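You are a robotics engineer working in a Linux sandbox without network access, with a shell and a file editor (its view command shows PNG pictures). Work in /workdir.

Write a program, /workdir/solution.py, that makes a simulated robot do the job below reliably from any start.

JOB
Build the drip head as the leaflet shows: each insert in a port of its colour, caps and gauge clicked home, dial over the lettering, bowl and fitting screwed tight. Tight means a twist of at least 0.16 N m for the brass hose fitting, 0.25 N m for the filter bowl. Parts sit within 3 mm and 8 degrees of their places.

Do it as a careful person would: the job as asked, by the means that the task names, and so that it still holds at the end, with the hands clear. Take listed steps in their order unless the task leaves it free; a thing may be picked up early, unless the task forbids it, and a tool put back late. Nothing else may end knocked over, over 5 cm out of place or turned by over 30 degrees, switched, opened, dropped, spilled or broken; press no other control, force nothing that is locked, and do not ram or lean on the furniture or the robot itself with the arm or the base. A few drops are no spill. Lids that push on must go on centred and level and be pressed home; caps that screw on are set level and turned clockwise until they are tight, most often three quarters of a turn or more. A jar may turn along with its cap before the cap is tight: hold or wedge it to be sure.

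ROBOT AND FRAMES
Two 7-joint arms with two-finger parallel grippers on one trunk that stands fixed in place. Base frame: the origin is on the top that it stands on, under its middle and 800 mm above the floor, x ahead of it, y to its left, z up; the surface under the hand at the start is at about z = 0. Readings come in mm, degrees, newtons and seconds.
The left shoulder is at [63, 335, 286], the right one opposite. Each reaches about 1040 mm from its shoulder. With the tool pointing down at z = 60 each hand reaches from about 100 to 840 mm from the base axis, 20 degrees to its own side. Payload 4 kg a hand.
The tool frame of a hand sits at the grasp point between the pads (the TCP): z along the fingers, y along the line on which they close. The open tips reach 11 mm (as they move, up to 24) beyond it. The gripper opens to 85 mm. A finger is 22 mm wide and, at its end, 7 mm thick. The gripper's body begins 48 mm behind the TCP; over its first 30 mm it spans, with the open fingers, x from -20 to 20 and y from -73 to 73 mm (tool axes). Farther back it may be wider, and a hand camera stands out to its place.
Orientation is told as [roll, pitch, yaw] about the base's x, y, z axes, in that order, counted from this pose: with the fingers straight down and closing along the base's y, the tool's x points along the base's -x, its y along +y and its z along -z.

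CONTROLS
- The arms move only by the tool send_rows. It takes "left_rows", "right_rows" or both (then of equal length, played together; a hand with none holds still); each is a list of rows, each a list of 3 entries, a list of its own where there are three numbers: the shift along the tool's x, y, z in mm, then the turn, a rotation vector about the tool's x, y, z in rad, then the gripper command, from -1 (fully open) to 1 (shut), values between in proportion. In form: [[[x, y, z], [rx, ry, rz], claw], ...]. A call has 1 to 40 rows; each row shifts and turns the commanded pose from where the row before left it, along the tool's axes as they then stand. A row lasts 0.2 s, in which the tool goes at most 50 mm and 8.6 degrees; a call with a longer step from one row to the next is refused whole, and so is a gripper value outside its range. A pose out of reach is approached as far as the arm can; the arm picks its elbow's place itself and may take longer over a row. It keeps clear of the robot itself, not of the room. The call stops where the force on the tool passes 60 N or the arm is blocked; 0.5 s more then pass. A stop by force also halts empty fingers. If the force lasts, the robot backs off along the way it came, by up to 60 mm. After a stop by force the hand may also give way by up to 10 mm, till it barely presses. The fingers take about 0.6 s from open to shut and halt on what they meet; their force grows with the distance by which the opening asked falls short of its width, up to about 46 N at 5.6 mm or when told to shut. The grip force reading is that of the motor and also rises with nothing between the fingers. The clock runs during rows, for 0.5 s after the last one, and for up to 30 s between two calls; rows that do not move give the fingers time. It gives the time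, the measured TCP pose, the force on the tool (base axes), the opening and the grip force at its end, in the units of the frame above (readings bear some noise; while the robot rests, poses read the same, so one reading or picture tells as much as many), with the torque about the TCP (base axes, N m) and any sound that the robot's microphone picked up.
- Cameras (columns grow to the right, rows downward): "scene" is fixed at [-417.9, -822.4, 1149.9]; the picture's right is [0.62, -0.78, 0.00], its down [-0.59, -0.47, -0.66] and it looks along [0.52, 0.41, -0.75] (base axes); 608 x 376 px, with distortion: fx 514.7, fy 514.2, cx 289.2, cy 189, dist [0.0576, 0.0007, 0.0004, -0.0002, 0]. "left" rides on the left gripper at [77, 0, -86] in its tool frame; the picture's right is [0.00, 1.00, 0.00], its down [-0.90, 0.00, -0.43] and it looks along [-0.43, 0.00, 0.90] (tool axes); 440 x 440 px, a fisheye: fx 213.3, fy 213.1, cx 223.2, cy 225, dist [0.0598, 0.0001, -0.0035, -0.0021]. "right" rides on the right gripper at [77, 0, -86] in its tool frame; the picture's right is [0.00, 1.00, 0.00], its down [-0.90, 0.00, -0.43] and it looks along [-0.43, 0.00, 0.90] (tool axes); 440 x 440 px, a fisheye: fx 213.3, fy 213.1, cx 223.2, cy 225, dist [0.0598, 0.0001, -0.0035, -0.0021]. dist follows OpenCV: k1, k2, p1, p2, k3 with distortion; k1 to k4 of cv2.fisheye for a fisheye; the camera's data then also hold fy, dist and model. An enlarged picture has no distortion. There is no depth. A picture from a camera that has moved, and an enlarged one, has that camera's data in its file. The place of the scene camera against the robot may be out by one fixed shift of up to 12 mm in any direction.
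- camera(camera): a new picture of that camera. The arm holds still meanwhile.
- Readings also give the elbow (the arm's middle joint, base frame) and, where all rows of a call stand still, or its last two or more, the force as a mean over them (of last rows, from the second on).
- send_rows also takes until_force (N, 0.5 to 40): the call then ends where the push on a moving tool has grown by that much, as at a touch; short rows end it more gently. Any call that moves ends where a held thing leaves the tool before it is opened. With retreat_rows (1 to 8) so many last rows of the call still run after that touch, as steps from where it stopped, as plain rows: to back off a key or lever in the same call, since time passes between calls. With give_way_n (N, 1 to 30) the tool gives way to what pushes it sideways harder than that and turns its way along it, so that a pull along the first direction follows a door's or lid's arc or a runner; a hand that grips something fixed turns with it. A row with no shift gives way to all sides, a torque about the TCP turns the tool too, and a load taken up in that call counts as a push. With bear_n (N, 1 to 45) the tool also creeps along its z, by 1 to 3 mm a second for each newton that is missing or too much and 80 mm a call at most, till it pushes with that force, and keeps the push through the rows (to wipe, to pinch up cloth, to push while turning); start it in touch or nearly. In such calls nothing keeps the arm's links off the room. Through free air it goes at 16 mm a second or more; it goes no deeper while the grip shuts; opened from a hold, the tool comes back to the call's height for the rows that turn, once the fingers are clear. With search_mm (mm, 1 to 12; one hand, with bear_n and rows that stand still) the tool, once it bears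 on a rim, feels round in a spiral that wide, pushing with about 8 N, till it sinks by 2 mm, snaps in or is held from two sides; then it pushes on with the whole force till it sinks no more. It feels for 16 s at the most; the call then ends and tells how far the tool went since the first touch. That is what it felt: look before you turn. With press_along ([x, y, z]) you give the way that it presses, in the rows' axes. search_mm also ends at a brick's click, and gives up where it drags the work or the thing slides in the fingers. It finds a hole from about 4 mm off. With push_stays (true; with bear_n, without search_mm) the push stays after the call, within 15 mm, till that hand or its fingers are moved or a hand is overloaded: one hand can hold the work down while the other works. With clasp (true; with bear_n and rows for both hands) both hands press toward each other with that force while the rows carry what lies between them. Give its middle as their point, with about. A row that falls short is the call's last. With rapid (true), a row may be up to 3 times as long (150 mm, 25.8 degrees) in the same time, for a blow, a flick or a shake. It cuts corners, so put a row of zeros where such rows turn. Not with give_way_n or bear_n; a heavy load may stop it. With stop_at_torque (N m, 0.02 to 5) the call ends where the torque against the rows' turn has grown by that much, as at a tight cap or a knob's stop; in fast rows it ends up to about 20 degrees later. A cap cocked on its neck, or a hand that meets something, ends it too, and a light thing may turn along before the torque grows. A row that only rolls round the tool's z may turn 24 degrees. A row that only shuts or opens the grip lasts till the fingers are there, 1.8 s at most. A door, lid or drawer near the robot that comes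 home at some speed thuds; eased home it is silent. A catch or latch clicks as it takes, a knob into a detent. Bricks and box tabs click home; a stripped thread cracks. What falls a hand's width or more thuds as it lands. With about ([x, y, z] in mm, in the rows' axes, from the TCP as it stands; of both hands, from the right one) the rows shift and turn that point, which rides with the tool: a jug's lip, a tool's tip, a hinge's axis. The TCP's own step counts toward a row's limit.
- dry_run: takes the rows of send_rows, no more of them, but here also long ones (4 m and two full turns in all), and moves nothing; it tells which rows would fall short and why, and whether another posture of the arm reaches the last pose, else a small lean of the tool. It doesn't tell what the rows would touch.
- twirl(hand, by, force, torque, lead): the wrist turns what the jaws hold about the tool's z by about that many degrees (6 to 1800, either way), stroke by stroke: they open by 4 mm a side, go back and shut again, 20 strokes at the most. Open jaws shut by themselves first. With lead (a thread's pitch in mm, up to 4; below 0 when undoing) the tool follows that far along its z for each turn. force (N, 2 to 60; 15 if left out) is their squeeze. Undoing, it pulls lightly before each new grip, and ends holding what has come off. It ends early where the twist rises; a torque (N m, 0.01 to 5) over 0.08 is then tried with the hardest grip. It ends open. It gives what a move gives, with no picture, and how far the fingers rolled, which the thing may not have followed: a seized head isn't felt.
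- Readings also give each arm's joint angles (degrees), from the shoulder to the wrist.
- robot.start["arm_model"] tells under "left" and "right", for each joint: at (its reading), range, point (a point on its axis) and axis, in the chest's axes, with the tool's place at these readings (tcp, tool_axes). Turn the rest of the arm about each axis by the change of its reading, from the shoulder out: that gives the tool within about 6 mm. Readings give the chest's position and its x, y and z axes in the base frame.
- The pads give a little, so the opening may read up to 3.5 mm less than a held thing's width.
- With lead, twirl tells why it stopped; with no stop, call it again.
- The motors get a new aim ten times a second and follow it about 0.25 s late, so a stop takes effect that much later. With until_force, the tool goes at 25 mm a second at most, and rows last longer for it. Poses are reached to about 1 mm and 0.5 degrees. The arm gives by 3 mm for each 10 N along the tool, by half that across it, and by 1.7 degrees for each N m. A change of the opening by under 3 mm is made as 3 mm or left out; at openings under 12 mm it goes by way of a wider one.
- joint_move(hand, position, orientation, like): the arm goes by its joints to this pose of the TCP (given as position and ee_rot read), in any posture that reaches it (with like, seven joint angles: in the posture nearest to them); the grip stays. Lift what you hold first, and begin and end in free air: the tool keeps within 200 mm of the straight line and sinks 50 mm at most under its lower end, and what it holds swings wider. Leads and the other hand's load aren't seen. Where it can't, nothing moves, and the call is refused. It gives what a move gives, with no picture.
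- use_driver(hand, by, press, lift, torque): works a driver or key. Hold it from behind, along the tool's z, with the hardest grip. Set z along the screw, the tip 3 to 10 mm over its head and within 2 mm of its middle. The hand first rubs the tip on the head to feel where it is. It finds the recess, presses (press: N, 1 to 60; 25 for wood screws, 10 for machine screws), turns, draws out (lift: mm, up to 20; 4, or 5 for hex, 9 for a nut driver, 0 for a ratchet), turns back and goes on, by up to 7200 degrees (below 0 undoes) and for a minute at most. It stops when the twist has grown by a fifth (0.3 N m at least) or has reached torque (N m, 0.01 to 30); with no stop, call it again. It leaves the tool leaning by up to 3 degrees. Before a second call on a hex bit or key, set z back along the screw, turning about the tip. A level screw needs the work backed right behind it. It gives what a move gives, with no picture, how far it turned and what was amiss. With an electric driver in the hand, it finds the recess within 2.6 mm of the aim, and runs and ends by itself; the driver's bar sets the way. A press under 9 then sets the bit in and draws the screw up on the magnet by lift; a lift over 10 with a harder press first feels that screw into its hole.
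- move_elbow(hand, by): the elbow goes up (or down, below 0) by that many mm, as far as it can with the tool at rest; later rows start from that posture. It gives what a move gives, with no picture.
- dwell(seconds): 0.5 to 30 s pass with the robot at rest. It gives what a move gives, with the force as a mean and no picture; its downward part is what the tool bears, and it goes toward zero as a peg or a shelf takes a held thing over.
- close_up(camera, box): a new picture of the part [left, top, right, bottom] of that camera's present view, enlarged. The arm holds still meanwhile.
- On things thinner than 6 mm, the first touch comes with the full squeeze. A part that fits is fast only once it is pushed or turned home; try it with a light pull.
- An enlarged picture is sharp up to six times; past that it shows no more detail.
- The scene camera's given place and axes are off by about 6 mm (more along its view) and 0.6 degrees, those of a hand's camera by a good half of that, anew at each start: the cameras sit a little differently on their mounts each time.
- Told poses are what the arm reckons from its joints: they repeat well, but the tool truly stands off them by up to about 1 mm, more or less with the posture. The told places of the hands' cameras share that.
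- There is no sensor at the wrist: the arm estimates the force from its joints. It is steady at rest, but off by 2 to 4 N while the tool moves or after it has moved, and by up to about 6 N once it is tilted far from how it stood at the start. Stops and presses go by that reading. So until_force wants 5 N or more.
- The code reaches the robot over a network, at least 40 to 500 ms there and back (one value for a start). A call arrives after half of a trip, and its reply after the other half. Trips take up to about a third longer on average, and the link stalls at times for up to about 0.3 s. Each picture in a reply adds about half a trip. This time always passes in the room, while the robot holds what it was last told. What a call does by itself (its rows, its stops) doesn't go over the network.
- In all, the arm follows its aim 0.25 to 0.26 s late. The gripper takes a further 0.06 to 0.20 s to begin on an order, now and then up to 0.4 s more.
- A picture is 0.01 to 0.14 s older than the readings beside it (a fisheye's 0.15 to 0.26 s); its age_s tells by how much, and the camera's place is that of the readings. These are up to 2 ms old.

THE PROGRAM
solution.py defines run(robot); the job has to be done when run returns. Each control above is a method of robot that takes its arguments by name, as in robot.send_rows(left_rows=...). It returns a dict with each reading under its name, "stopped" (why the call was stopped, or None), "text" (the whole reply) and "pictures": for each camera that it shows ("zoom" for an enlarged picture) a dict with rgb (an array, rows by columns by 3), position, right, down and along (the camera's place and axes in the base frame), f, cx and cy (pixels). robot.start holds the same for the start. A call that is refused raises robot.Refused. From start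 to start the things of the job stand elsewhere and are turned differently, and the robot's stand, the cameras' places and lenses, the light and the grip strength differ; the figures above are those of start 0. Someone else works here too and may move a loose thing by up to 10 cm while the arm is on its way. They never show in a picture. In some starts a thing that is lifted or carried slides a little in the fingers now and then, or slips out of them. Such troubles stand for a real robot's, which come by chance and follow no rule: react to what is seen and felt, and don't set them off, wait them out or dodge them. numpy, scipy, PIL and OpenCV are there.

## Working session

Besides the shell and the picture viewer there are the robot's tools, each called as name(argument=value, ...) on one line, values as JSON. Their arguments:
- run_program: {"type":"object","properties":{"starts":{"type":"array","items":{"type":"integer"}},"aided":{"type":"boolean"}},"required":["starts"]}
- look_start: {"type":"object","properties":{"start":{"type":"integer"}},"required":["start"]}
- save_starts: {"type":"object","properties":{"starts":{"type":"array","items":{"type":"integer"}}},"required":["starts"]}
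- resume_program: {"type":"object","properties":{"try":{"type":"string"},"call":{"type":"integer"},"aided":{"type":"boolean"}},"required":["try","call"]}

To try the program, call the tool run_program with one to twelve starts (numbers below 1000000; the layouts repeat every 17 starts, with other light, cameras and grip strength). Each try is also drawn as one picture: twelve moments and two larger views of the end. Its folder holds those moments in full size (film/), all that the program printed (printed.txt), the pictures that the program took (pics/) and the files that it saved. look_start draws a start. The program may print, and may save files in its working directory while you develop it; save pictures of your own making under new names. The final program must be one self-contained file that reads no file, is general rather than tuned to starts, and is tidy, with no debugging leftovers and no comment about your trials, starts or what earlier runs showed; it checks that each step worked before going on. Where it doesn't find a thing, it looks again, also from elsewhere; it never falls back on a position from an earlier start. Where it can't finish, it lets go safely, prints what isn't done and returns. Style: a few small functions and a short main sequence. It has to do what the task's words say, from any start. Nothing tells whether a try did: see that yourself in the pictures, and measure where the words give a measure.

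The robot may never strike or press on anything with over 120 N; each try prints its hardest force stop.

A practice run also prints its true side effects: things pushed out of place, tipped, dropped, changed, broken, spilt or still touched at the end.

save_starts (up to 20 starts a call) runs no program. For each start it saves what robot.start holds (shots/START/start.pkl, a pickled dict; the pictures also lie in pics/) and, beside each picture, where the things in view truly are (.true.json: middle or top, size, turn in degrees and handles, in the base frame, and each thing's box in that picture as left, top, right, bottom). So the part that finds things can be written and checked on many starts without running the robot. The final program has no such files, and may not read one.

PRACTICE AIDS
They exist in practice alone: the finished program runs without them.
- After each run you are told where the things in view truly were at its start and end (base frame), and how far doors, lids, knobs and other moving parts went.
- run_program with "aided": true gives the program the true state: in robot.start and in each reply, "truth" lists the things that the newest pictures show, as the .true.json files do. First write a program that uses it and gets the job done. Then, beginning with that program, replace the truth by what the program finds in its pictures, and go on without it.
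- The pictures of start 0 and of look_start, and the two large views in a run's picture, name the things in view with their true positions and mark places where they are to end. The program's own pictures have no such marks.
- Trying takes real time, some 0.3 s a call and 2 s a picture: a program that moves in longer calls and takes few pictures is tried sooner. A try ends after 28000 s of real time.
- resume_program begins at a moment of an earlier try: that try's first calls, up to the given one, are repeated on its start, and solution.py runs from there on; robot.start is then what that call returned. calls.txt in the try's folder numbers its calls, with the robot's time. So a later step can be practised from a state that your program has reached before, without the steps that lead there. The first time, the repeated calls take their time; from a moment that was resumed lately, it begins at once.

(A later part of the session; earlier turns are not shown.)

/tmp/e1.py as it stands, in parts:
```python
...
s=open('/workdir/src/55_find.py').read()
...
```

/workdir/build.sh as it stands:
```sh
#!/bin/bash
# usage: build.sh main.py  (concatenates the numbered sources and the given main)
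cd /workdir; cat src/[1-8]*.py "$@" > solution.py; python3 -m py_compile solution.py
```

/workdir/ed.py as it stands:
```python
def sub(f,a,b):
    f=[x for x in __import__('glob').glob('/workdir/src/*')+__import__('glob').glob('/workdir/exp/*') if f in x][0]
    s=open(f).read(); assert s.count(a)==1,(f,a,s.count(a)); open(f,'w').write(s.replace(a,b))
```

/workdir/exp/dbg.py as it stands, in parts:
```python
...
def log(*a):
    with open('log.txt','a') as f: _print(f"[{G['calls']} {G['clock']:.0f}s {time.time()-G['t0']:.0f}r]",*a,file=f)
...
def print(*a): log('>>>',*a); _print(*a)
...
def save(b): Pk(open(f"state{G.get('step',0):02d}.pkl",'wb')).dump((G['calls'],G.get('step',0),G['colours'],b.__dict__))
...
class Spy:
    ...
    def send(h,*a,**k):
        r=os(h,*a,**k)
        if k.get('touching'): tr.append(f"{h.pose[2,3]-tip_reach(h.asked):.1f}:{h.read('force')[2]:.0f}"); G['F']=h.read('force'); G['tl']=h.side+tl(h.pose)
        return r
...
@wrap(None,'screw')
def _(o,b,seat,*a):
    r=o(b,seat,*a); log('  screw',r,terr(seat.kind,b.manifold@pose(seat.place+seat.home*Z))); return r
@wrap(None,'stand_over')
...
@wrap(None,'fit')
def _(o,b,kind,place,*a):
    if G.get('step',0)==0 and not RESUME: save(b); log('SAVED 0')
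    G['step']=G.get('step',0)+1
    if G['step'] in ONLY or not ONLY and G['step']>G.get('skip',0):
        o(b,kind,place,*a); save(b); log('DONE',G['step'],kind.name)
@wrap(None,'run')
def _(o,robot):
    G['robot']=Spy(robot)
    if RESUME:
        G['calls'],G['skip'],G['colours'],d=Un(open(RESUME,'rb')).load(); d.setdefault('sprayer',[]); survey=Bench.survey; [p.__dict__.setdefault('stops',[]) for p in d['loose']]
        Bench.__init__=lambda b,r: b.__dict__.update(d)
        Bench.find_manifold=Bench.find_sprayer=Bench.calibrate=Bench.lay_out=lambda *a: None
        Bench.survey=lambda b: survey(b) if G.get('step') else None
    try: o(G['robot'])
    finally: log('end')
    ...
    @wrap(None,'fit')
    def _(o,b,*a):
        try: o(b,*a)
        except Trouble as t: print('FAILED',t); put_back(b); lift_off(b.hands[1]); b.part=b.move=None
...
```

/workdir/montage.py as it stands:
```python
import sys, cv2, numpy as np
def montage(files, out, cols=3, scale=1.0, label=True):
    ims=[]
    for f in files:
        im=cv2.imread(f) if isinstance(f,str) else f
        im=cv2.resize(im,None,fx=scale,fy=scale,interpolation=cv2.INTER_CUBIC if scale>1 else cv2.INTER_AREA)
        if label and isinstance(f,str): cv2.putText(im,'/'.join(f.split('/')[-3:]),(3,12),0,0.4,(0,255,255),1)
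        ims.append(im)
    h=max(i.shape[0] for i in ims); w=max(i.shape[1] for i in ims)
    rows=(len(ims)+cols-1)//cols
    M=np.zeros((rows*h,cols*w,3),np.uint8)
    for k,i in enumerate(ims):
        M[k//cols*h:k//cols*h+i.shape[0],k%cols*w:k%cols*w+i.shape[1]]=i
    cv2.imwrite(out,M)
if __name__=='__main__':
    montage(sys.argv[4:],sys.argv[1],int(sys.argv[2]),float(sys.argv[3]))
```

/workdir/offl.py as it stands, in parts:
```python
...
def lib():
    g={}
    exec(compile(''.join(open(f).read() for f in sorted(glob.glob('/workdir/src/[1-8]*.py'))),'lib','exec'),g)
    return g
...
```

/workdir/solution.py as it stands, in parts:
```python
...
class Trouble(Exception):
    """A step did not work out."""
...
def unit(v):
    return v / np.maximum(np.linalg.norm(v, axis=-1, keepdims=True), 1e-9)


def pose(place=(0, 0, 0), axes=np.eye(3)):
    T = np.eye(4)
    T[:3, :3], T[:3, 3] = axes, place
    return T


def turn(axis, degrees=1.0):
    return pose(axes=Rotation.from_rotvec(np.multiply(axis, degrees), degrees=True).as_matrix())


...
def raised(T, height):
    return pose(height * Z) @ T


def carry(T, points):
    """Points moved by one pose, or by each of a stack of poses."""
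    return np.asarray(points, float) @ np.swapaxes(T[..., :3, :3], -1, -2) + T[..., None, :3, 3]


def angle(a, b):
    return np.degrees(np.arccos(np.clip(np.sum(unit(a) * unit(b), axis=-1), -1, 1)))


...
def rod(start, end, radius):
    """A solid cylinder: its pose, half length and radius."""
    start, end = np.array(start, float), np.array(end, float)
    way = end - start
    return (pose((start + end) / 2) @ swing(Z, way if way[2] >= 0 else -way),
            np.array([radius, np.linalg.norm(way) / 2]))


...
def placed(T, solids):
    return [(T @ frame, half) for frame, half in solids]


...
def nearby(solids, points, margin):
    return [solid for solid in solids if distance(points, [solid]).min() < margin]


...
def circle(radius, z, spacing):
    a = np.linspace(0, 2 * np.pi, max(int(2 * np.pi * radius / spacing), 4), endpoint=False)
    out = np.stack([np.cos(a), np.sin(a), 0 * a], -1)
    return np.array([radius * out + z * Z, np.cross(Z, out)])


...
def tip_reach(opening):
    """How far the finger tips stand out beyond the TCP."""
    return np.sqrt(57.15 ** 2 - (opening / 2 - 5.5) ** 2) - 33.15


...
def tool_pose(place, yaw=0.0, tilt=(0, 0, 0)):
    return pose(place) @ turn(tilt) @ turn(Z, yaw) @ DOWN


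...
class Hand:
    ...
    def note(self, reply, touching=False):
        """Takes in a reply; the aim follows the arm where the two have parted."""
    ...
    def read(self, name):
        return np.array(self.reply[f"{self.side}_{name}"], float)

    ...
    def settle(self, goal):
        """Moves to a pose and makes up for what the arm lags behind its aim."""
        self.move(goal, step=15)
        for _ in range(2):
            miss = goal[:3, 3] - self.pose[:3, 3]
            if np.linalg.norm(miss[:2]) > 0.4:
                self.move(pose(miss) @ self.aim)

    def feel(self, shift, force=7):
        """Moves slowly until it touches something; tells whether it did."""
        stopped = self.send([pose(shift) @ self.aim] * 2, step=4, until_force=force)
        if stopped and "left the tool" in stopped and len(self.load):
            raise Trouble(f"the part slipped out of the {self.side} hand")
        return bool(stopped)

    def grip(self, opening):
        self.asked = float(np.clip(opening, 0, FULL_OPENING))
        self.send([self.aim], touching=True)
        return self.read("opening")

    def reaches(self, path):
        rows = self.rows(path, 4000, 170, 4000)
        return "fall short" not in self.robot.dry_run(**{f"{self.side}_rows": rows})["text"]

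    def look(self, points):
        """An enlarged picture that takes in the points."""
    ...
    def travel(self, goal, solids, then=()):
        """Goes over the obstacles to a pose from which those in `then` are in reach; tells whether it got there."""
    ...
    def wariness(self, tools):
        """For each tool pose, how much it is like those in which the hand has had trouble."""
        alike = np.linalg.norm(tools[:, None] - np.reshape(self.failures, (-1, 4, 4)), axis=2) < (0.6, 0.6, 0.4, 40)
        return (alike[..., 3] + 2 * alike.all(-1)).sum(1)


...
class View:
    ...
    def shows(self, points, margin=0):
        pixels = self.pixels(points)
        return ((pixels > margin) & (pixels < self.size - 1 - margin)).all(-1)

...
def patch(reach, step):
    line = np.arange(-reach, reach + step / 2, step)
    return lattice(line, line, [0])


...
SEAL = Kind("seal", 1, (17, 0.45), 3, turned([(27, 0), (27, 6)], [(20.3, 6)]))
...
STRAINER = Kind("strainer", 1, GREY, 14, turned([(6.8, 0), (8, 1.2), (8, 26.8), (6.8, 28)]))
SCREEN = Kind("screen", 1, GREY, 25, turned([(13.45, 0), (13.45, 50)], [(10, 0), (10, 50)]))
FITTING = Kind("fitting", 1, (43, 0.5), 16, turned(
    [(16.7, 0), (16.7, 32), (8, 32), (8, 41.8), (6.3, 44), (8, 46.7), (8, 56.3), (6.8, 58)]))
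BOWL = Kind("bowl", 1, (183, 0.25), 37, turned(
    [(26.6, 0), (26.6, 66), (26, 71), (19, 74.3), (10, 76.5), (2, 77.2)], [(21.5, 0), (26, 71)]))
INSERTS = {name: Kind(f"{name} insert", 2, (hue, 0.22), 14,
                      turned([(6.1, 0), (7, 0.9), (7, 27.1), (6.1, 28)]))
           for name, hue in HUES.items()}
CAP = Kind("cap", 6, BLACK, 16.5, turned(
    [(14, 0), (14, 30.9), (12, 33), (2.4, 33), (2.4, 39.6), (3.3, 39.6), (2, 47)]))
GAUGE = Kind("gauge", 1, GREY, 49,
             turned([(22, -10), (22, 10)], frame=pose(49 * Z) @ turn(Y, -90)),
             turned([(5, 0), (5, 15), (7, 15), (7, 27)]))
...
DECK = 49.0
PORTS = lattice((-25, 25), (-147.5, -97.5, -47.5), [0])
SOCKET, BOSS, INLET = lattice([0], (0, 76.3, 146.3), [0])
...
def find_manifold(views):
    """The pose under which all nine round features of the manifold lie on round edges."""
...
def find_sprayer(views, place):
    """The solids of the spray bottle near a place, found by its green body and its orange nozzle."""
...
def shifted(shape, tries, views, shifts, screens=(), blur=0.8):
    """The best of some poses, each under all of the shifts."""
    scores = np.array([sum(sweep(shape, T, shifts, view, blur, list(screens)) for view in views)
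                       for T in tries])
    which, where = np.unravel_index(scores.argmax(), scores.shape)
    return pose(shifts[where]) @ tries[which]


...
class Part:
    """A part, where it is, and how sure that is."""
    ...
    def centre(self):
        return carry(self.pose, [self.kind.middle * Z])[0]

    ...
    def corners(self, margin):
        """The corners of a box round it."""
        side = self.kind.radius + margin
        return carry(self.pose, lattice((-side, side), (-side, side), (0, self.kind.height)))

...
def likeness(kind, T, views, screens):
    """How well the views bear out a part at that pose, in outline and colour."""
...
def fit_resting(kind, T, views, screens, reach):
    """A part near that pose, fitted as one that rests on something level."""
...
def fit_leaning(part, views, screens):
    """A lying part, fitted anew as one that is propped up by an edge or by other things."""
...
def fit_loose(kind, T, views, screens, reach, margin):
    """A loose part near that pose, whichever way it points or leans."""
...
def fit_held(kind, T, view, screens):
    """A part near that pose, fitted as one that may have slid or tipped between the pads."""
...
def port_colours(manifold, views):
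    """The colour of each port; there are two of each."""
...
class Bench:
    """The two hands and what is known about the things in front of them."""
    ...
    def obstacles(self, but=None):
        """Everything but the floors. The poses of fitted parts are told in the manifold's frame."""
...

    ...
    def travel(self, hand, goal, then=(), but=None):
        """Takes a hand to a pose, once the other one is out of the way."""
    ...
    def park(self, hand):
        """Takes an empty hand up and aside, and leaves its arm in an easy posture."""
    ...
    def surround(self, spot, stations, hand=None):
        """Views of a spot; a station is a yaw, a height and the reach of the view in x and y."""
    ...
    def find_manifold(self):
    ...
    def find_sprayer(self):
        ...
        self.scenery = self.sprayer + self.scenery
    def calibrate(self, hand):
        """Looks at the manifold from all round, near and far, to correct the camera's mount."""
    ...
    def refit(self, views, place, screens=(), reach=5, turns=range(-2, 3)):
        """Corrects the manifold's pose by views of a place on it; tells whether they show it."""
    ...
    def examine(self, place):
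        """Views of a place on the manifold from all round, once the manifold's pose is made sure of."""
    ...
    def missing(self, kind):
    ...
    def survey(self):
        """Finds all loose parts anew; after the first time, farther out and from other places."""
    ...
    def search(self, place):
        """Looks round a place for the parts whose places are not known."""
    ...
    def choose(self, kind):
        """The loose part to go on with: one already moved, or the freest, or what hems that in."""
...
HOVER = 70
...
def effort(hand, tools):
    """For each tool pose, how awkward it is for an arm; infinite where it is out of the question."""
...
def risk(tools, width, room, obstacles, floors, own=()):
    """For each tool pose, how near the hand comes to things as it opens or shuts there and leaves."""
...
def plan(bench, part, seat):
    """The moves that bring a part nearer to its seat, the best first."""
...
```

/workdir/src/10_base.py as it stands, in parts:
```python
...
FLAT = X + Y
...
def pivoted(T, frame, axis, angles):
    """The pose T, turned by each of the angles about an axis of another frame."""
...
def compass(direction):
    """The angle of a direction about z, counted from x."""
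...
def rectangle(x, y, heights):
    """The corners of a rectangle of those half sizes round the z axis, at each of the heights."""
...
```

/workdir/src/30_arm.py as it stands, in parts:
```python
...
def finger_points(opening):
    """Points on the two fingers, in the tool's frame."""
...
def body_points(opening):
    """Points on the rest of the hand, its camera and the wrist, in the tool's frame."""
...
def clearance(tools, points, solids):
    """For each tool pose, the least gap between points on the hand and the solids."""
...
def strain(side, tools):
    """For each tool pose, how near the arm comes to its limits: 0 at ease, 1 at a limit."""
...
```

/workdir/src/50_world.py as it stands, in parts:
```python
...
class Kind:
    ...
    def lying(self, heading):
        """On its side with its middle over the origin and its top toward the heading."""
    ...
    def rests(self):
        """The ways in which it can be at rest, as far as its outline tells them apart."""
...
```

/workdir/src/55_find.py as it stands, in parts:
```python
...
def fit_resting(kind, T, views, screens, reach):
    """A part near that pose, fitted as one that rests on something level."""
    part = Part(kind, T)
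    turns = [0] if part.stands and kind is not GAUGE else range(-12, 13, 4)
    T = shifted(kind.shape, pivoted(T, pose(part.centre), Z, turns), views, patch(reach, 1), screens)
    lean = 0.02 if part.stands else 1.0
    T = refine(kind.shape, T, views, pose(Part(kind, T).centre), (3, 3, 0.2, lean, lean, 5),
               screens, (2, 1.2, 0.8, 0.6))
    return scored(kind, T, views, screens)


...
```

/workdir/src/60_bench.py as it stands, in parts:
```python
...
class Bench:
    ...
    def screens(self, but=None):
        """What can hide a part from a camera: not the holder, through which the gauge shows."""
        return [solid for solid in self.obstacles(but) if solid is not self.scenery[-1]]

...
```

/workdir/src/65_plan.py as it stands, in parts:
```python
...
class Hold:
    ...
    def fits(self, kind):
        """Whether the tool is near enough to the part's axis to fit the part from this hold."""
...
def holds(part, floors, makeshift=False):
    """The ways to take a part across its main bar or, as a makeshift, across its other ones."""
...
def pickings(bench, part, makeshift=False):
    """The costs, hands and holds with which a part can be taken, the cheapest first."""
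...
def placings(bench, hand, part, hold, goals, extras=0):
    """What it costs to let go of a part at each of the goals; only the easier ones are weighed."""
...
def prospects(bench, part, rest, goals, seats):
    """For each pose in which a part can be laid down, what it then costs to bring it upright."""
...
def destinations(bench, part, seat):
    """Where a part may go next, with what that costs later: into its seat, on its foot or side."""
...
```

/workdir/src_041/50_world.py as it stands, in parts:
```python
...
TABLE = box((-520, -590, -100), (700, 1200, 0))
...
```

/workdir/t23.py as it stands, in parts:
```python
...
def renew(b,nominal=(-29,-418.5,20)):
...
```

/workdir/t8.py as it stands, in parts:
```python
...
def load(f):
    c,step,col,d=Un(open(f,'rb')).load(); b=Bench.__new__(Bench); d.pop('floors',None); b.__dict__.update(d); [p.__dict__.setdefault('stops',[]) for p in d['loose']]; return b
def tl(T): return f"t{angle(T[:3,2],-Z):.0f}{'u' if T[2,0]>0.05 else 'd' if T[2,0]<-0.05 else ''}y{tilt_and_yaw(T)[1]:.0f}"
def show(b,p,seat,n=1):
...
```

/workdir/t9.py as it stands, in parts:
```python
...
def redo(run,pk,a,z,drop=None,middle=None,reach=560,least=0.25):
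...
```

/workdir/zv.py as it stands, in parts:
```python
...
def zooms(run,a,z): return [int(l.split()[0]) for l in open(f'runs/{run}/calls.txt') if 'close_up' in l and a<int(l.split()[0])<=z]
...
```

```bash
cd /workdir && cat > src/70_work.py <<'EOF'


# ---------------------------------------------------------------- moving parts

# The heights of a part's foot: clear of its seat, where it is let go, at rest, and home.
DEPTHS = {SEAL: (88.5, 88.5, 63, 49), STRAINER: (63.5, 55, 49, 49), FITTING: (77, 55, 55, 49),
          SCREEN: (84.4, 67.6, 67.6, 67.6), BOWL: (117.6, 60.2, 60.2, 54.5), CAP: (77, 50, 50, 49),
          GAUGE: (65.4, 50, 50, 48.3), **dict.fromkeys(INSERTS.values(), (63.2, 55, 49, 49))}
# Where a part is offered to its seat: along the line of sight, which is least sure, and across it.
FEELS = [(0, 0), (-1.7, 0), (1.7, 0), (0, 0), (-3.4, 0), (3.4, 0), (0, -1.5), (0, 1.5),
         (-5.1, 0), (5.1, 0), (-1.7, -1.5), (1.7, 1.5), (-1.7, 1.5), (1.7, -1.5)]


class Seat(Part):
    """A part in its place on the manifold, in the manifold's frame."""

    def __init__(self, kind, place):
        self.place, self.examined, self.turned = place, False, 0
        self.clear, self.release, self.rest, self.home = DEPTHS[kind]
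        super().__init__(kind, self.at(self.rest))

    def at(self, height):
        return pose(self.place + height * Z)


def inspect(bench, hand, part, views):
    """Corrects a part's pose by a close look; tells whether the hand is still well over it."""
    kind, hover, screens = part.kind, hand.aim, nearby(bench.screens(part), part.centre, 200)
    views.append(hand.look(part.corners(22)))
    seen = fit_loose(kind, part.pose, views, screens, 8, 0.08)
    if len(views) == 1 and (seen.score < 0.5 or angle(views[0].eye - part.centre, Z) > 48):
        views[:0] = bench.surround(part.centre, [(yaw, 170, 55, 55) for yaw in (90, -90)], hand)
        seen = fit_loose(kind, part.pose, views, screens, 16, 0)
    stayed = hand.aim is hover
    if seen.score < 0.4 or stayed and likeness(kind, seen.pose, views[-1:], screens) < 0.3:
        hand.failures.append(hover @ pose(HOVER * Z))
        raise Trouble(f"the {kind.name} is not where it was seen")
    error = norm(seen.corners(0) - part.corners(0), axis=1).max()
    part.pose, part.score = seen.pose, seen.score
    return stayed and error < 3 + len(views)


def reach_for(bench, part, moves):
    """Brings an open hand over a part, for the best of the moves that an arm can make."""
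    tried = []
    for move in moves:
        hand, tool = move.hand, part.pose @ move.hold.tool
        alike = (h is hand and np.allclose(T[:3, :3], tool[:3, :3], atol=0.2) for h, T in tried)
        if len(tried) < 12 and not any(alike):
            tried.append((hand, tool))
            hand.asked = move.hold.width + 2 * move.hold.room
            if bench.travel(hand, tool @ pose(-HOVER * Z), [tool, raised(tool, 60)]):
                return move
    raise Trouble(f"neither hand gets at the {part.kind.name}")


def approach(bench, part, seat):
    """Chooses a move, and chooses again as long as a close look finds the part elsewhere."""
    views = []
    for _ in range(4):
        move = reach_for(bench, part, plan(bench, part, seat))
        if inspect(bench, move.hand, part, views):
            return move
    raise Trouble(f"the {part.kind.name} does not keep its place")


def take(move, part):
    """Grips a part and lifts it. The hold counts as a failure till the move has been carried out."""
    hand, hold = move.hand, move.hold
    tool = part.pose @ hold.tool
    hand.failures.append(tool)
    hand.settle(tool @ pose(-45 * Z))
    hand.feel(45 * tool[:3, 2])
    miss = (inv(tool) @ hand.pose)[:3, 3]
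    if abs(miss[2]) > 4.5 or abs(hand.grip(hold.width - 6) - hold.width) > 4:
        let_go(move)
        raise Trouble(f"the fingers did not close on the {part.kind.name}")
    move.source, move.grasp = hand.aim, inv(hold.tool @ pose(miss * (1, 0, 1)))
    hand.load = Part(part.kind, move.grasp).corners(0)
    hand.move(raised(hand.aim, 20), raised(hand.aim, 50), step=15)


def let_go(move):
    hand = move.hand
    hand.load = np.zeros((0, 3))
    hand.grip(move.hold.width + 2 * move.hold.room)
    hand.move(hand.aim @ pose(-20 * Z), hand.aim @ pose(-HOVER * Z), step=15)


def bring(bench, move, part, height):
    """Carries the held part to a place over the best goal that the arm can reach."""
    for goal in move.goals[:20]:
        tool = goal @ move.hold.tool
        if bench.travel(move.hand, raised(tool, height), [tool, tool @ pose(-HOVER * Z)], part):
            return goal
    raise Trouble(f"the {move.hand.side} arm cannot bring the {part.kind.name} where it has to go")


def check_grasp(move, part, also=np.zeros((0, 3))):
    """Looks at the held part, which may have slid, and at some points near it."""
    hand = move.hand
    held = Part(part.kind, hand.pose @ move.grasp)
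    view = hand.look(np.vstack([held.corners(12), also]))
    if abs(hand.read("opening") - move.hold.width) > 4:
        raise Trouble(f"the {part.kind.name} is no longer held as it was")
    if part.kind is not SEAL:
        seen = fit_held(part.kind, held.pose, view, [])
        if seen.score > 0.3:
            move.grasp = inv(hand.pose) @ seen.pose
        elif seen.score < 0.15 and move.purpose == "seat":
            raise Trouble(f"the {part.kind.name} has turned in the hand")
    return view


def put_down(bench, move, part):
    """Sets the held part down on the bench."""
    hand = move.hand
    goal = bring(bench, move, part, 30)
    check_grasp(move, part)
    hand.settle(raised(goal @ inv(move.grasp), 8))
    hand.feel(-16 * Z, 6)
    part.pose = pose((hand.pose @ move.grasp - goal)[:3, 3] * FLAT) @ goal
    part.stops.append(part.centre)
    let_go(move)


def insert(bench, move, part, seat):
    """Lowers the held part into its seat and lets go; where it meets the rim, it feels round."""
    hand, clear = move.hand, seat.clear - seat.release
    goal = inv(bench.manifold) @ bring(bench, move, part, clear + 14)
    for along, across in FEELS:
        view = check_grasp(move, part, carry(bench.manifold, seat.place + rectangle(28, 28, [55])))
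        held = Part(part.kind, hand.pose @ move.grasp)
        if not bench.refit([view], seat.place, held.solids) and not seat.examined:
            raise Trouble(f"the {part.kind.name}'s seat is not where it was")
        target = bench.manifold @ goal
        sight = unit((target[:3, 3] - view.eye) * FLAT)
        tool = pose(along * sight + across * np.cross(Z, sight)) @ target @ inv(move.grasp)
        hand.settle(raised(tool, clear + 4 * (clear > 0)))
        if part.kind is SEAL:
            return let_go(move)
        hand.feel(-(clear + 9) * Z, 6)
        if hand.pose[2, 3] - tool[2, 3] < 4:
            return let_go(move)
        hand.move(raised(tool, clear + 14), step=10)
    raise Trouble(f"the {part.kind.name} does not go into its seat")


def is_seated(bench, seat, views):
    """Whether the views show a part in the seat. The seal may lie askew; its pose is noted."""
    screens = nearby(bench.screens(seat), carry(bench.manifold, [seat.place + 90 * Z]), 100)
    if seat.kind is SEAL:
        seen = fit_leaning(Part(SEAL, bench.manifold @ seat.at(54)), views, screens)
        seat.pose = inv(bench.manifold) @ seen.pose
        return seen.score > 0.4 and norm((seat.centre - seat.place) * FLAT) < 12
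    return any(likeness(seat.kind, bench.manifold @ seat.at(height), views, screens) > 0.35
               for height in np.arange(seat.rest, seat.home - 1, -2.8))


def advance(bench, seat):
    """Brings a part to its seat, or to a place on the bench if it has to be turned or freed."""
    part = bench.part = bench.choose(seat.kind)
    move = bench.move = approach(bench, part, seat)
    take(move, part)
    if move.purpose == "seat":
        insert(bench, move, part, seat)
        part.pose = bench.manifold @ seat.pose
        if not is_seated(bench, seat, [move.hand.look(part.corners(25))]):
            raise Trouble(f"the {seat.kind.name} is not to be seen in its seat")
        bench.loose.remove(part)
        bench.fitted.append(seat)
    else:
        put_down(bench, move, part)
    move.hand.failures.pop()
    bench.part = bench.move = None


def put_back(bench):
    """Sets down a part that is still held, where it was taken from if the arm gets there."""
    move, part = bench.move, bench.part
    if move and len(move.hand.load):
        hand = move.hand
        if hand.grip(hand.asked) > hand.asked + 2.5:
            hand.send([raised(hand.aim, 25)], step=10)
            bench.travel(hand, raised(move.source, 30), but=part)
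            hand.feel(-hand.pose[2, 3] * Z)
        part.pose = hand.pose @ move.grasp
        let_go(move)


def recover(bench, seat):
    """After trouble: frees the hands, and looks at the seat and for the part in question."""
    put_back(bench)
    lift_off(bench.hands[1])
    if seat in bench.fitted:
        bench.fitted.remove(seat)
    views = bench.examine(seat.place)
    seat.examined, part, bench.part, bench.move = True, bench.part, None, None
    if is_seated(bench, seat, views) and (seat.rest > seat.home or is_felt(bench, seat)):
        bench.fitted.append(seat)
    if part in bench.loose:
        bench.loose.remove(part)
        bench.doubted.append(part)
        if bench.missing(part.kind):
            bench.search(part.centre)


# ---------------------------------------------------------------- making parts fast

def stand_over(bench, hands, seat, tools, opening, avoid=(), extras=0):
    """Brings a hand over the easiest of some tool poses, which are told in the manifold's frame."""
    poses, options = bench.manifold @ np.array(tools), []
    risks = risk(raised(poses, 8), opening, 2, bench.obstacles(seat) + [*avoid], bench.floors)
    for hand in hands:
        off = (hand.aim - poses)[:, :3]
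        way = 2 * (norm(off[..., 3], axis=1) > 200) + norm(off[..., :3], axis=(1, 2)) / 5
        costs = risks.clip(0, 20) + extras + effort(hand, poses) + hand.wariness(poses) + way
        options += [(cost, hand, tool) for cost, tool in zip(costs, tools) if cost < np.inf]
    for _, hand, tool in sorted(options, key=lambda option: option[0])[:30]:
        hand.asked, place, T = opening, tool[:3, 3] * FLAT, bench.manifold @ tool
        if bench.travel(hand, raised(T, 45), [raised(T, -3)]):
            view = hand.look(carry(bench.manifold, place + rectangle(45, 45, (DECK, tool[2, 3]))))
            if not bench.refit([view], place) and not seat.examined:
                raise Trouble(f"the {seat.kind.name}'s seat is not where it was")
            return hand, bench.manifold @ tool
    raise Trouble(f"no hand gets to the {seat.kind.name}")


def tips_over(bench, seat, height, opening, leans=(0, -8, 8), yaws=HEADINGS):
    """Brings a hand over a seat; gives it and the pose in which its tips are at that height."""
    tools = [tool_pose(seat.place + height * Z, yaw) @ turn(Y, lean)
             @ pose((-11 * np.sign(lean), 0, -tip_reach(opening)))
             for yaw in yaws for lean in leans]
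    extras = np.tile(np.abs(leans), len(yaws)) / 3
    return stand_over(bench, bench.hands, seat, tools, opening, extras=extras)


def bear_down(hand, tool, start, limit, spread=0):
    """Presses down from `start` over a pose till it is there, it clicks, or the force is too high.

    The hand gives way to forces from the side, and where it meets resistance the fingers part by up
    to `spread`. It lifts off again and tells how far short its tips stayed.
    """
    hand.settle(raised(tool, start))
    unloaded, opening = hand.read("force"), hand.asked
    for _ in range(20):
        force = hand.read("force") - unloaded
        short = (hand.pose - tool)[2, 3] + tip_reach(opening) - tip_reach(hand.asked)
        if hand.clicked or force[2] > limit or short < 0.7:
            break
        hand.asked = min(hand.asked + 3.5 * (force[2] > 7), opening + spread)
        step = min(short + 0.5, 5 if force[2] < limit - 8 else 3)
        hand.send([pose(0.1 * force * FLAT - step * Z) @ hand.aim], touching=True)
    hand.move(raised(tool, start), raised(tool, 30), step=10)
    hand.asked = opening
    return short


def is_felt(bench, seat):
    """Whether the finger tips meet the top of a part that drops into its seat."""
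    hand, tool = tips_over(bench, seat, seat.home + seat.kind.height - 6, 2 * seat.kind.radius - 8)
    return abs(bear_down(hand, tool, 12, 8) - 6) < 3


def press(bench, seat, shoulder, opening):
    """Presses a part till it clicks, on its face that lies at the height `shoulder`."""
    hand, tool = tips_over(bench, seat, seat.home + shoulder - 6, opening)
    bear_down(hand, tool, 13, 49)
    if not any(each.clicked for each in bench.hands):
        hand.failures.append(tool)
        raise Trouble(f"the {seat.kind.name} has not clicked home")


def level_seal(bench, seat):
    """Presses the high side of a seal that lies askew down and outward."""
    high = unit(-seat.pose[:3, 2] * FLAT)
    rim = carry(seat.pose, circle(SEAL.radius, SEAL.height, 3)[0]) - seat.place
    opening = min(2 * (rim @ high).max() - 8, 45)
    yaws = compass(high) + np.array([80, 90, 100, -80, -90, -100])
    hand, tool = tips_over(bench, seat, seat.centre[2] + 3, opening, [0], yaws)
    bear_down(hand, tool, 16, 28, 45 - opening)


def sink_seal(bench, seat):
    """Walks the seal down its boss in short strokes, crosswise in turn, so that it stays level."""
    hand, tool = tips_over(bench, seat, seat.home + SEAL.height, 45, [0])
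    crosswise = [T for T in pivoted(tool, tool, Z, (90, -90)) if hand.reaches([raised(T, 30), T])]
    for depth in np.arange(seat.pose[2, 3] - seat.home - 4, -6, -4):
        for T in (tool, *crosswise[:1]):
            hand.move(raised(T, 30))
            bear_down(hand, raised(T, depth), 12, 26)


def press_seal(bench, seat):
    """Presses the seal till it is seen to lie flat round the foot of its boss."""
    for _ in range(8):
        bench.fitted.remove(seat)
        if not is_seated(bench, seat, bench.examine(seat.place)):
            raise Trouble("the seal has left its boss")
        bench.fitted.append(seat)
        tilt = angle(seat.pose[:3, 2], Z)
        if tilt < 4 and seat.pose[2, 3] < seat.home + 1.5:
            return
        (level_seal if tilt > 7 else sink_seal)(bench, seat)
    raise Trouble("the seal does not go home")


def press_gauge(bench, seat):
    """Presses the gauge home, provided that its dial faces the lettering."""
    views = bench.examine(seat.place)
    seen = fit_resting(GAUGE, bench.manifold @ seat.pose, views, bench.screens(seat), 2)
    if angle(seen.pose[:3, 0], bench.manifold[:3, 0]) > 4:
        bench.fitted.remove(seat)
        bench.loose.append(seen)
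    else:
        press(bench, seat, GAUGE.height, 0)


def hold_down(bench, hand, seat):
    """Has a hand bear on the manifold between its farthest ports, leaning away from the seat."""
    spot = PORTS[[0, 1, 3, 4]].mean(0) + (DECK + 3) * Z
    tools = [tool_pose(spot, yaw, (x, y, 0)) @ pose(-tip_reach(0) * Z)
             for yaw in HEADINGS for x in (15, 25) for y in (-10, 0, 10, 20)]
    swept = placed(bench.manifold, [rod(seat.place + 150 * Z, seat.place + 500 * Z, 130)])
    hand, tool = stand_over(bench, [hand], seat, tools, 0, swept)
    hand.settle(raised(tool, 8))
    hand.bearing = True
    if not hand.feel(-20 * Z):
        raise Trouble("the manifold is not to be felt")
    hand.send([hand.aim] * 6, bear_n=20, push_stays=True, press_along=(-hand.aim[2, :3]).tolist())


def lift_off(hand):
    if hand.bearing:
        hand.bearing = False
        hand.send([raised(hand.aim, 25), raised(hand.aim, 70)], step=10)


def screw(bench, seat, depth, torque):
    """Turns a part clockwise till it is tight, while the other hand holds the manifold down."""
    hand, helper = bench.hands
    hold_down(bench, helper, seat)
    opening = 2 * seat.kind.radius + 12
    place = seat.place + (seat.rest + depth + tip_reach(opening)) * Z
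    _, tool = stand_over(bench, [hand], seat, [tool_pose(place, yaw) for yaw in HEADINGS], opening)
    hand.settle(raised(tool, 30))
    hand.feel(-30 * Z)
    for _ in range(4):
        reply = hand.note(hand.robot.twirl(hand=hand.side, by=720, force=30, torque=torque, lead=3))
        hand.aim, tight = hand.pose, "rose to the torque" in reply["text"]
        seat.turned += reply["fingers rolled"]
        if tight:
            break
    hand.move(raised(hand.aim, 20), raised(hand.aim, 70), step=15)
    lift_off(helper)
    if not tight or seat.turned < 540:
        raise Trouble(f"the {seat.kind.name} has not run down its thread and become tight")
EOF
cat > src/80_main.py <<'EOF'


# ---------------------------------------------------------------- the job

def fit(bench, kind, place, fasten=None, **how):
    """Fits one part and makes it fast; after trouble it takes stock and tries again."""
    seat, troubled = Seat(kind, place), False
    for hand in bench.hands:
        hand.clicked = False
    for _ in range(14):
        try:
            if troubled:
                recover(bench, seat)
            troubled = False
            if seat not in bench.fitted:
                advance(bench, seat)
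            if fasten and seat in bench.fitted:
                fasten(bench, seat, **how)
            if seat in bench.fitted:
                seat.pose = seat.at(seat.home)
                return
        except (Trouble, bench.hands[0].robot.Refused) as trouble:
            print(f"Trying again: {trouble}.")
            troubled = True
    raise Trouble(f"the {kind.name} could not be fitted, nor what comes after it")


def assemble(bench):
    bench.find_manifold()
    bench.find_sprayer()
    bench.calibrate()
    colours = port_colours(bench.manifold, bench.survey())
    fit(bench, SEAL, BOSS, press_seal)
    fit(bench, STRAINER, INLET)
    fit(bench, FITTING, INLET, screw, depth=14, torque=0.26)
    fit(bench, SCREEN, BOSS)
    fit(bench, BOWL, BOSS, screw, depth=40, torque=0.38)
    for port, colour in zip(PORTS, colours):
        fit(bench, INSERTS[colour], port)
    for port in PORTS:
        fit(bench, CAP, port, press, shoulder=33, opening=13)
    fit(bench, GAUGE, SOCKET, press_gauge)


def withdraw(bench):
    put_back(bench)
    lift_off(bench.hands[1])
    for hand in bench.hands:
        bench.park(hand)


def run(robot):
    bench = Bench(robot)
    for stage in (assemble, withdraw):
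        try:
            stage(bench)
        except (Trouble, robot.Refused) as trouble:
            print(f"Not done: {trouble}.")
EOF
python3 - <<'EOF'
from ed import sub
sub('55_','''    T = shifted(kind.shape, pivoted(T, pose(part.centre), Z, turns), views, patch(reach, 1), screens)
''','''    tries = pivoted(T, pose(part.centre), Z, turns)
    T = shifted(kind.shape, tries, views, patch(reach, 1), screens)
''')
sub('60_','"""What can hide a part from a camera: not the holder, through which the gauge shows."""','''"""What is taken to hide a part from a camera: all obstacles but the gauge's holder."""''')
sub('70_','"""Grips a part and lifts it. The hold counts as a failure till the move has been carried out."""','"""Grips a part and lifts it. The hold counts as a failure till the move is carried out."""')
sub('dbg.py','''def _(o,b,seat,*a):
    r=o(b,seat,*a); log('  screw\'''','''def _(o,b,seat,**a):
    r=o(b,seat,**a); log('  screw\'''')
sub('dbg.py','def _(o,b,kind,place,*a):','def _(o,b,kind,place,*a,**k):')
sub('dbg.py','o(b,kind,place,*a); save(b)','o(b,kind,place,*a,**k); save(b)')
sub('dbg.py','''    def _(o,b,*a):
        try: o(b,*a)''','''    def _(o,b,*a,**k):
        try: o(b,*a,**k)''')
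sub('dbg.py',"d.setdefault('sprayer',[]);","d.setdefault('sprayer',[]); [h.__dict__.setdefault('camera',h.__dict__.get('eye')) for h in d['hands']];")
EOF
./build.sh; awk 'length>100 {print FILENAME":"FNR": "$0}' src/*.py | cut -c5-; wc solution.py; cat t23.py zv.py | head -60
```

```text
 1848 11440 87928 solution.py
from t8 import *
def renew(b,nominal=(-29,-418.5,20)):
    b.sprayer=placed(b.origin@pose((*nominal[:2],0))@turn(Z,nominal[2]),SPRAYER); b.lay_out.__func__(types.SimpleNamespace(sprayer=b.sprayer),b.origin)
    b.scenery=TRUNK+b.sprayer+placed(b.origin,SCENERY+[HOLDER]); b.doubted=[]
    for h in b.hands: h.failures=[]
    return b
def why(b,p):
    rows=[]
    H=list(holds(p,b.floors))
    for hold in H:
        T=(p.pose@hold.tool)[None]; op=hold.width+2*hold.room
        fingers=np.vstack([finger_points(hold.width),finger_points(op),finger_points(op)-35*Z]); body=np.vstack([body_points(op),body_points(op)[::2]-HOVER*Z])
        O=b.obstacles(p)
        rows.append((clearance(T,fingers,O)[0],clearance(T,finger_points(op+3),b.floors)[0],clearance(T,body,O+b.floors)[0],clearance(raised(T,50),body[::2],O)[0],min(effort(h,T)[0] for h in b.hands),hold.width,hold.room,angle(T[0,:3,2],-Z)))
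    return np.array(rows),H
if __name__=='__main__':
    np.set_printoptions(suppress=True,precision=1,linewidth=200)
    for run,st,k,c in (('038_start12','state18',INSERTS['red'],(241,-628)),('038_start16','state18',INSERTS['red'],(307,-754)),('038_start14','state18',CAP,(80,-389))):
        b=renew(load(f'runs/{run}/{st}.pkl'),*[(-95,-420,42)]*(k is CAP))
        if not b.loose: b=renew(load(f'runs/{run}/state12.pkl'),*[(-95,-420,42)]*(k is CAP))
        P=[p for p in b.loose if np.linalg.norm(p.centre[:2]-c)<15]
        print(run,[(p.kind.name,p.centre.round()) for p in b.loose])
        for p in P:
            print(p.kind.name,p.centre,p.pose[:3,2],carry(np.linalg.inv(b.sprayer[3][0]),[p.centre])); show(b,p,Seat(p.kind,PORTS[0]))
            R,H=why(b,p); ok=np.isfinite(R[:,4]); m=np.minimum(np.minimum(R[:,0]-1,R[:,1]-.2),np.minimum(R[:,2],R[:,3])-3); print(len(R),ok.sum()); print(R[np.argsort(-m-100*ok)[:4]]); print(R[np.argsort(-m)[:2]])
from t8 import *
import json
def zview(run,call,b,side=None,opening=85):
    f=sorted(glob.glob(f'runs/{run}/pics/*_zoom.png'),key=lambda f:int(f.split('/')[-1][:-9]))[zooms(run,0,9999).index(call)][:-4]; pic=json.load(open(f+'.json')); pic['rgb']=cv2.imread(f+'.png')[:,:,::-1].copy()
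    vs=[]
    for h in b.hands:
        if side in (None,h.side):
            h.pose=camera_pose(pic)@np.linalg.inv(h.eye); h.reply=dict(h.reply); h.reply[h.side+'_opening']=opening
            vs.append(View(pic,h))
    return max(vs,key=lambda v:match(MANIFOLD,b.manifold,v))
def zooms(run,a,z): return [int(l.split()[0]) for l in open(f'runs/{run}/calls.txt') if 'close_up' in l and a<int(l.split()[0])<=z]
def sview(run,call,b):
    side,op=[l.split()[1:] for l in open(f'runs/{run}/sides.txt') if int(l.split()[0])==call][0]
    return zview(run,call,b,side,float(op))
def wire(view,solids,col=(0,0,255),im=None):
    im=np.round(view.tone**2-4)[:,:,::-1].astype(np.uint8).copy() if im is None else im
    for F,h in solids:
        if len(h)==3:
            c=lattice(*[(-a,a) for a in h]); L=[(c[i],c[j]) for i in range(8) for j in range(i) if (c[i]!=c[j]).sum()==1]
        else:
            r=circle(h[0],0,h[0]/3)[0]; L=[(r[i]+s*h[1]*Z,r[i-1]+s*h[1]*Z) for i in range(len(r)) for s in (-1,1)]
        for a,c in L:
            P=carry(F,[a,c])
            if (view.rays(P-view.camera[:3,3])[:,2]>20).all():
                u=view.pixels(P).round().astype(int); cv2.line(im,tuple(map(int,u[0])),tuple(map(int,u[1])),col,1)
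    return im
def grid(ims,n=3):
    ims=ims+[0*ims[0]]*(-len(ims)%n); cv2.imwrite('v/a.png',np.vstack([np.hstack(ims[i:i+n]) for i in range(0,len(ims),n)]))
```

```bash
cd /workdir && sed -i "s#sorted(glob.glob('/workdir/src/\[1-8\]\*.py'))#sorted(glob.glob('/workdir/'+__import__('os').environ.get('SRC','src')+'/[1-8]*.py'))#" offl.py && sed -i 's/np.linalg.inv(h.eye)/np.linalg.inv(h.camera)/' zv.py && sed -i "s/; return b$/; [h.__dict__.setdefault('camera',h.__dict__.get('eye')) for h in b.hands]; return b/" t8.py && cat > t28.py <<'EOF'
from t9 import *
run='038_start4'
end=int(re.search(r'\[(\d+) [^\n]*SAVED',open(f'runs/{run}/log.txt').read()).group(1))
b,vs=redo(run,'state00',zooms(run,0,end)[-20]-1,end)
print(port_colours(b.manifold,vs))
for p in b.loose:
    print(f'{p.score:.3f}',p.centre.round(1),end=' ')
    show(b,p,Seat(p.kind,{SEAL:BOSS,BOWL:BOSS,SCREEN:BOSS,GAUGE:SOCKET,FITTING:INLET,STRAINER:INLET}.get(p.kind,PORTS[1])),2)
b,vs=redo('038_start4','miss1635',1623,1635,GAUGE,(239,-148,0),150,0.42)
show(b,b.loose[-1],Seat(GAUGE,SOCKET),2)
print(b.refit(vs,SOCKET),b.manifold[:3,3].round(2))
EOF
(SRC=src_041 python3 t28.py | sed -E 's/ [0-9.]+s / /' > /tmp/a.txt &  python3 t28.py | sed -E 's/ [0-9.]+s / /' > /tmp/b.txt; wait); diff /tmp/a.txt /tmp/b.txt; wc -l /tmp/b.txt; tail -4 /tmp/b.txt
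```

```text
24 /tmp/b.txt
038_start4 miss1635 4 0 1
   gauge [  89. -197.   22.] 0.62 pitch 0.35 x -0.01 was None None
gauge [  89. -197.   22.] _ 0 []
True [ 2.9873e+02 -1.5901e+02  1.4000e-01]
```

```bash
cd /workdir && cat > t29.py <<'EOF'
from t9 import *
from t23 import why
np.set_printoptions(suppress=True,precision=1,linewidth=200)
b,vs=redo('038_start4','miss1635',1623,1635,GAUGE,(239,-148,0),150,0.42)
p=b.loose[-1]; print(p.pose.round(2))
P=pickings(b,p); print(len(P),[(round(c,1),h.side,tl(p.pose@k.tool),k.width,round(k.tool[2,2],2)) for c,h,k in P[:6]])
for ms in (False,True):
    H=list(holds(p,b.floors,ms)); T=p.pose@np.array([h.tool for h in H])
    print(ms,len(H),[np.isfinite(effort(h,T)).sum() for h in b.hands])
    for w,r in {(h.width,h.room) for h in H}:
        i=[k for k,h in enumerate(H) if (h.width,h.room)==(w,r)]
        R=risk(T[i],w,r,b.obstacles(p),b.floors,p.solids); E=np.minimum(*[effort(h,T[i]) for h in b.hands])
        print('  ',w,r,len(i),np.isfinite(R).sum(),np.isfinite(E).sum(),np.isfinite(R+E).sum(),[round(float(strain(h.side,T[i]).min()),2) for h in b.hands])
print([(k,len(g),np.min(e)) for k,g,e in destinations(b,p,Seat(GAUGE,SOCKET))])
EOF
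python3 t29.py
```

```text
038_start4 miss1635 4 16s 0 1
   gauge [  89. -197.   22.] 0.62 pitch 0.35 x -0.01 was None None
[[   0.8    0.2   -0.5  112.8]
 [  -0.5    0.3   -0.8 -157.9]
 [  -0.     0.9    0.3    4.7]
 [   0.     0.     0.     1. ]]
9137 [(np.float64(1.5), 'left', 't11dy-122', 20, np.float64(-0.17)), (np.float64(1.5), 'left', 't11dy-122', 20, np.float64(-0.17)), (np.float64(1.5), 'left', 't11dy-122', 20, np.float64(-0.17)), (np.float64(1.5), 'left', 't11dy-122', 20, np.float64(-0.17)), (np.float64(1.5), 'left', 't11dy-122', 20, np.float64(-0.17)), (np.float64(1.5), 'left', 't11dy-122', 20, np.float64(-0.17))]
False 1092 [np.int64(588), np.int64(272)]
   44 7 546 39 344 5 [-0.0, -0.0]
   44 3.5 546 22 344 3 [-0.0, -0.0]
True 18740 [np.int64(11072), np.int64(6320)]
   20 7 9370 3676 5826 3450 [-0.0, -0.0]
   20 3.5 9370 2043 5826 2043 [-0.0, -0.0]
[('seat', 1, np.int64(0)), ('lay', 144, np.float64(13.766915124166633)), ('lay', 144, np.float64(12.790788846137065))]
```

```bash
cd /workdir && cat >> t29.py <<'EOF'
F=[(c,h,k) for c,h,k in P if k.fits(GAUGE)]; print(len(F),[(round(c,1),h.side,tl(p.pose@k.tool),round(k.tool[2,2],2)) for c,h,k in F[:4]])
seat=Seat(GAUGE,SOCKET); goal=(b.manifold@seat.at(seat.release))[None]
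print([(s.kind.name,s.centre.round()) for s in b.fitted if np.linalg.norm(s.place)<90],[(q.kind.name,q.centre.round()) for q in b.loose])
for c,h,k in F[::max(1,len(F)//8)]:
    T=goal@k.tool; op=k.width+2*k.room; O=b.obstacles(p)
    print(h.side,tl(T[0]),k.room,effort(h,T),strain(h.side,T),risk(T,k.width,k.room,O,b.floors),clearance(T,finger_points(op),O),clearance(T,body_points(op),O+b.floors))
EOF
python3 t29.py | tail -12
```

```text
 [  -0.     0.9    0.3    4.7]
 [   0.     0.     0.     1. ]]
9137 [(np.float64(1.5), 'left', 't11dy-122', 20, np.float64(-0.17)), (np.float64(1.5), 'left', 't11dy-122', 20, np.float64(-0.17)), (np.float64(1.5), 'left', 't11dy-122', 20, np.float64(-0.17)), (np.float64(1.5), 'left', 't11dy-122', 20, np.float64(-0.17)), (np.float64(1.5), 'left', 't11dy-122', 20, np.float64(-0.17)), (np.float64(1.5), 'left', 't11dy-122', 20, np.float64(-0.17))]
False 1092 [np.int64(588), np.int64(272)]
   44 7 546 39 344 5 [-0.0, -0.0]
   44 3.5 546 22 344 3 [-0.0, -0.0]
True 18740 [np.int64(11072), np.int64(6320)]
   20 7 9370 3676 5826 3450 [-0.0, -0.0]
   20 3.5 9370 2043 5826 2043 [-0.0, -0.0]
[('seat', 1, np.int64(0)), ('lay', 144, np.float64(13.766915124166633)), ('lay', 144, np.float64(12.790788846137065))]
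0 []
[('seal', array([ 0., 76., 52.])), ('screen', array([ 0., 76., 93.])), ('bowl', array([ 0., 76., 92.])), ('blue insert', array([-25., -48.,  63.])), ('red insert', array([ 25., -48.,  63.])), ('cap', array([-25., -48.,  66.])), ('cap', array([ 25., -48.,  66.]))] [('gauge', array([  89., -197.,   22.]))]
```

```bash
cd /workdir && python3 - <<'EOF'
from ed import sub
sub('65_','''    ways, costs = {}, np.full(len(goals), np.inf)
    for hold in sorted(holds(Part(part.kind, rest), [TABLE]), key=lambda hold: hold.cost):
''','''    ways, costs, on_rim = {}, np.full(len(goals), np.inf), rest[2, 2] > 0.1
    for hold in sorted(holds(Part(part.kind, rest), [TABLE], on_rim), key=lambda hold: hold.cost):
''')
sub('65_','''        costs = np.minimum(costs, placings(bench, hand, part, hold, goals, then))
    return costs
''','''        costs = np.minimum(costs, placings(bench, hand, part, hold, goals, then + hold.cost * on_rim))
    return np.minimum(costs, 15) + 5 * on_rim
''')
sub('65_','''    for roll in (0, 180) if kind is GAUGE else () if part.stands else (0,):
        rest = kind.lying(0) @ turn(Z, roll)
        goals = np.array([pose(spot) @ turn(Z, yaw) @ rest for spot in spots for yaw in HEADINGS])
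        later = np.minimum(prospects(bench, part, rest, goals, seats), 15)
''','''    rolls = (0, 180) if kind is GAUGE else () if part.stands else (0,)
    for rest in [group[0] @ turn(Z, roll) for group in kind.rests()[1:] for roll in rolls]:
        goals = np.array([pose(spot) @ turn(Z, yaw) @ rest for spot in spots for yaw in HEADINGS])
        later = prospects(bench, part, rest, goals, seats)
''')
sub('65_','''        costs = np.minimum(costs, placings(bench, hand, part, hold, goals, then + hold.cost * on_rim))
''','''        then += hold.cost * on_rim
        costs = np.minimum(costs, placings(bench, hand, part, hold, goals, then))
''')
EOF
cat > t29.py <<'EOF'
from t9 import *
b=renew(load('runs/038_start4/miss1635.pkl'))
T=np.array([[0.845,0.187,-0.5,112.8],[-0.535,0.293,-0.79,-157.9],[0,0.938,0.347,4.7],[0,0,0,1]]); u,_,v=np.linalg.svd(T[:3,:3]); T[:3,:3]=u@v
p=Part(GAUGE,T); b.loose=[p]
seat=Seat(GAUGE,SOCKET)
for k in range(3):
    show(b,p,seat,2); ms=plan(b,p,seat)
    if not ms or ms[0].purpose=='seat': break
    p.pose=ms[0].goals[0]; p.stops.append(p.centre)
for run in ('038_start4','038_start7','038_start9'):
    b=renew(load(f'runs/{run}/state17.pkl'))
    for p in b.loose:
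        if p.kind is GAUGE: show(b,p,seat,1)
EOF
python3 t29.py
```

```text
gauge [  88. -197.   22.] _ 42 19.9s ['lay left 18.6 hold1.0 t10dy-122>t10dy-15 [  53. -147.]', 'lay left 18.7 hold1.0 t10dy-122>t10dy-0 [  51. -159.]']
gauge [  97. -159.   22.] _ 92 16.3s ['seat left 2.7 hold1.1 t40uy-15>t30dy-89 [ 299. -160.]', 'seat left 2.7 hold1.0 t40uy-15>t30dy-89 [ 299. -160.]']
gauge [58.  8. 12.] _ 21 0.7s ['seat left 4.6 hold0.5 t48uy6>t15y-179 [ 298. -160.]']
gauge [362. 266.  62.] | 69 0.9s ['seat left 2.1 hold0.0 t0y-180>t0y0 [298.  40.]']
gauge [221. 264.  23.] _ 21 6.1s ['lay right 14.7 hold0.2 t0y109>t0y-90 [217. 233.]']
```

```bash
cd /workdir && ./build.sh && awk 'length>100' solution.py | wc -l && grep -c "truth\|pickle\|open(" solution.py; cp -r src src_042; cp solution.py solution_042.py; pgrep -fa load.txt | head -3
```

```text
0
0
```

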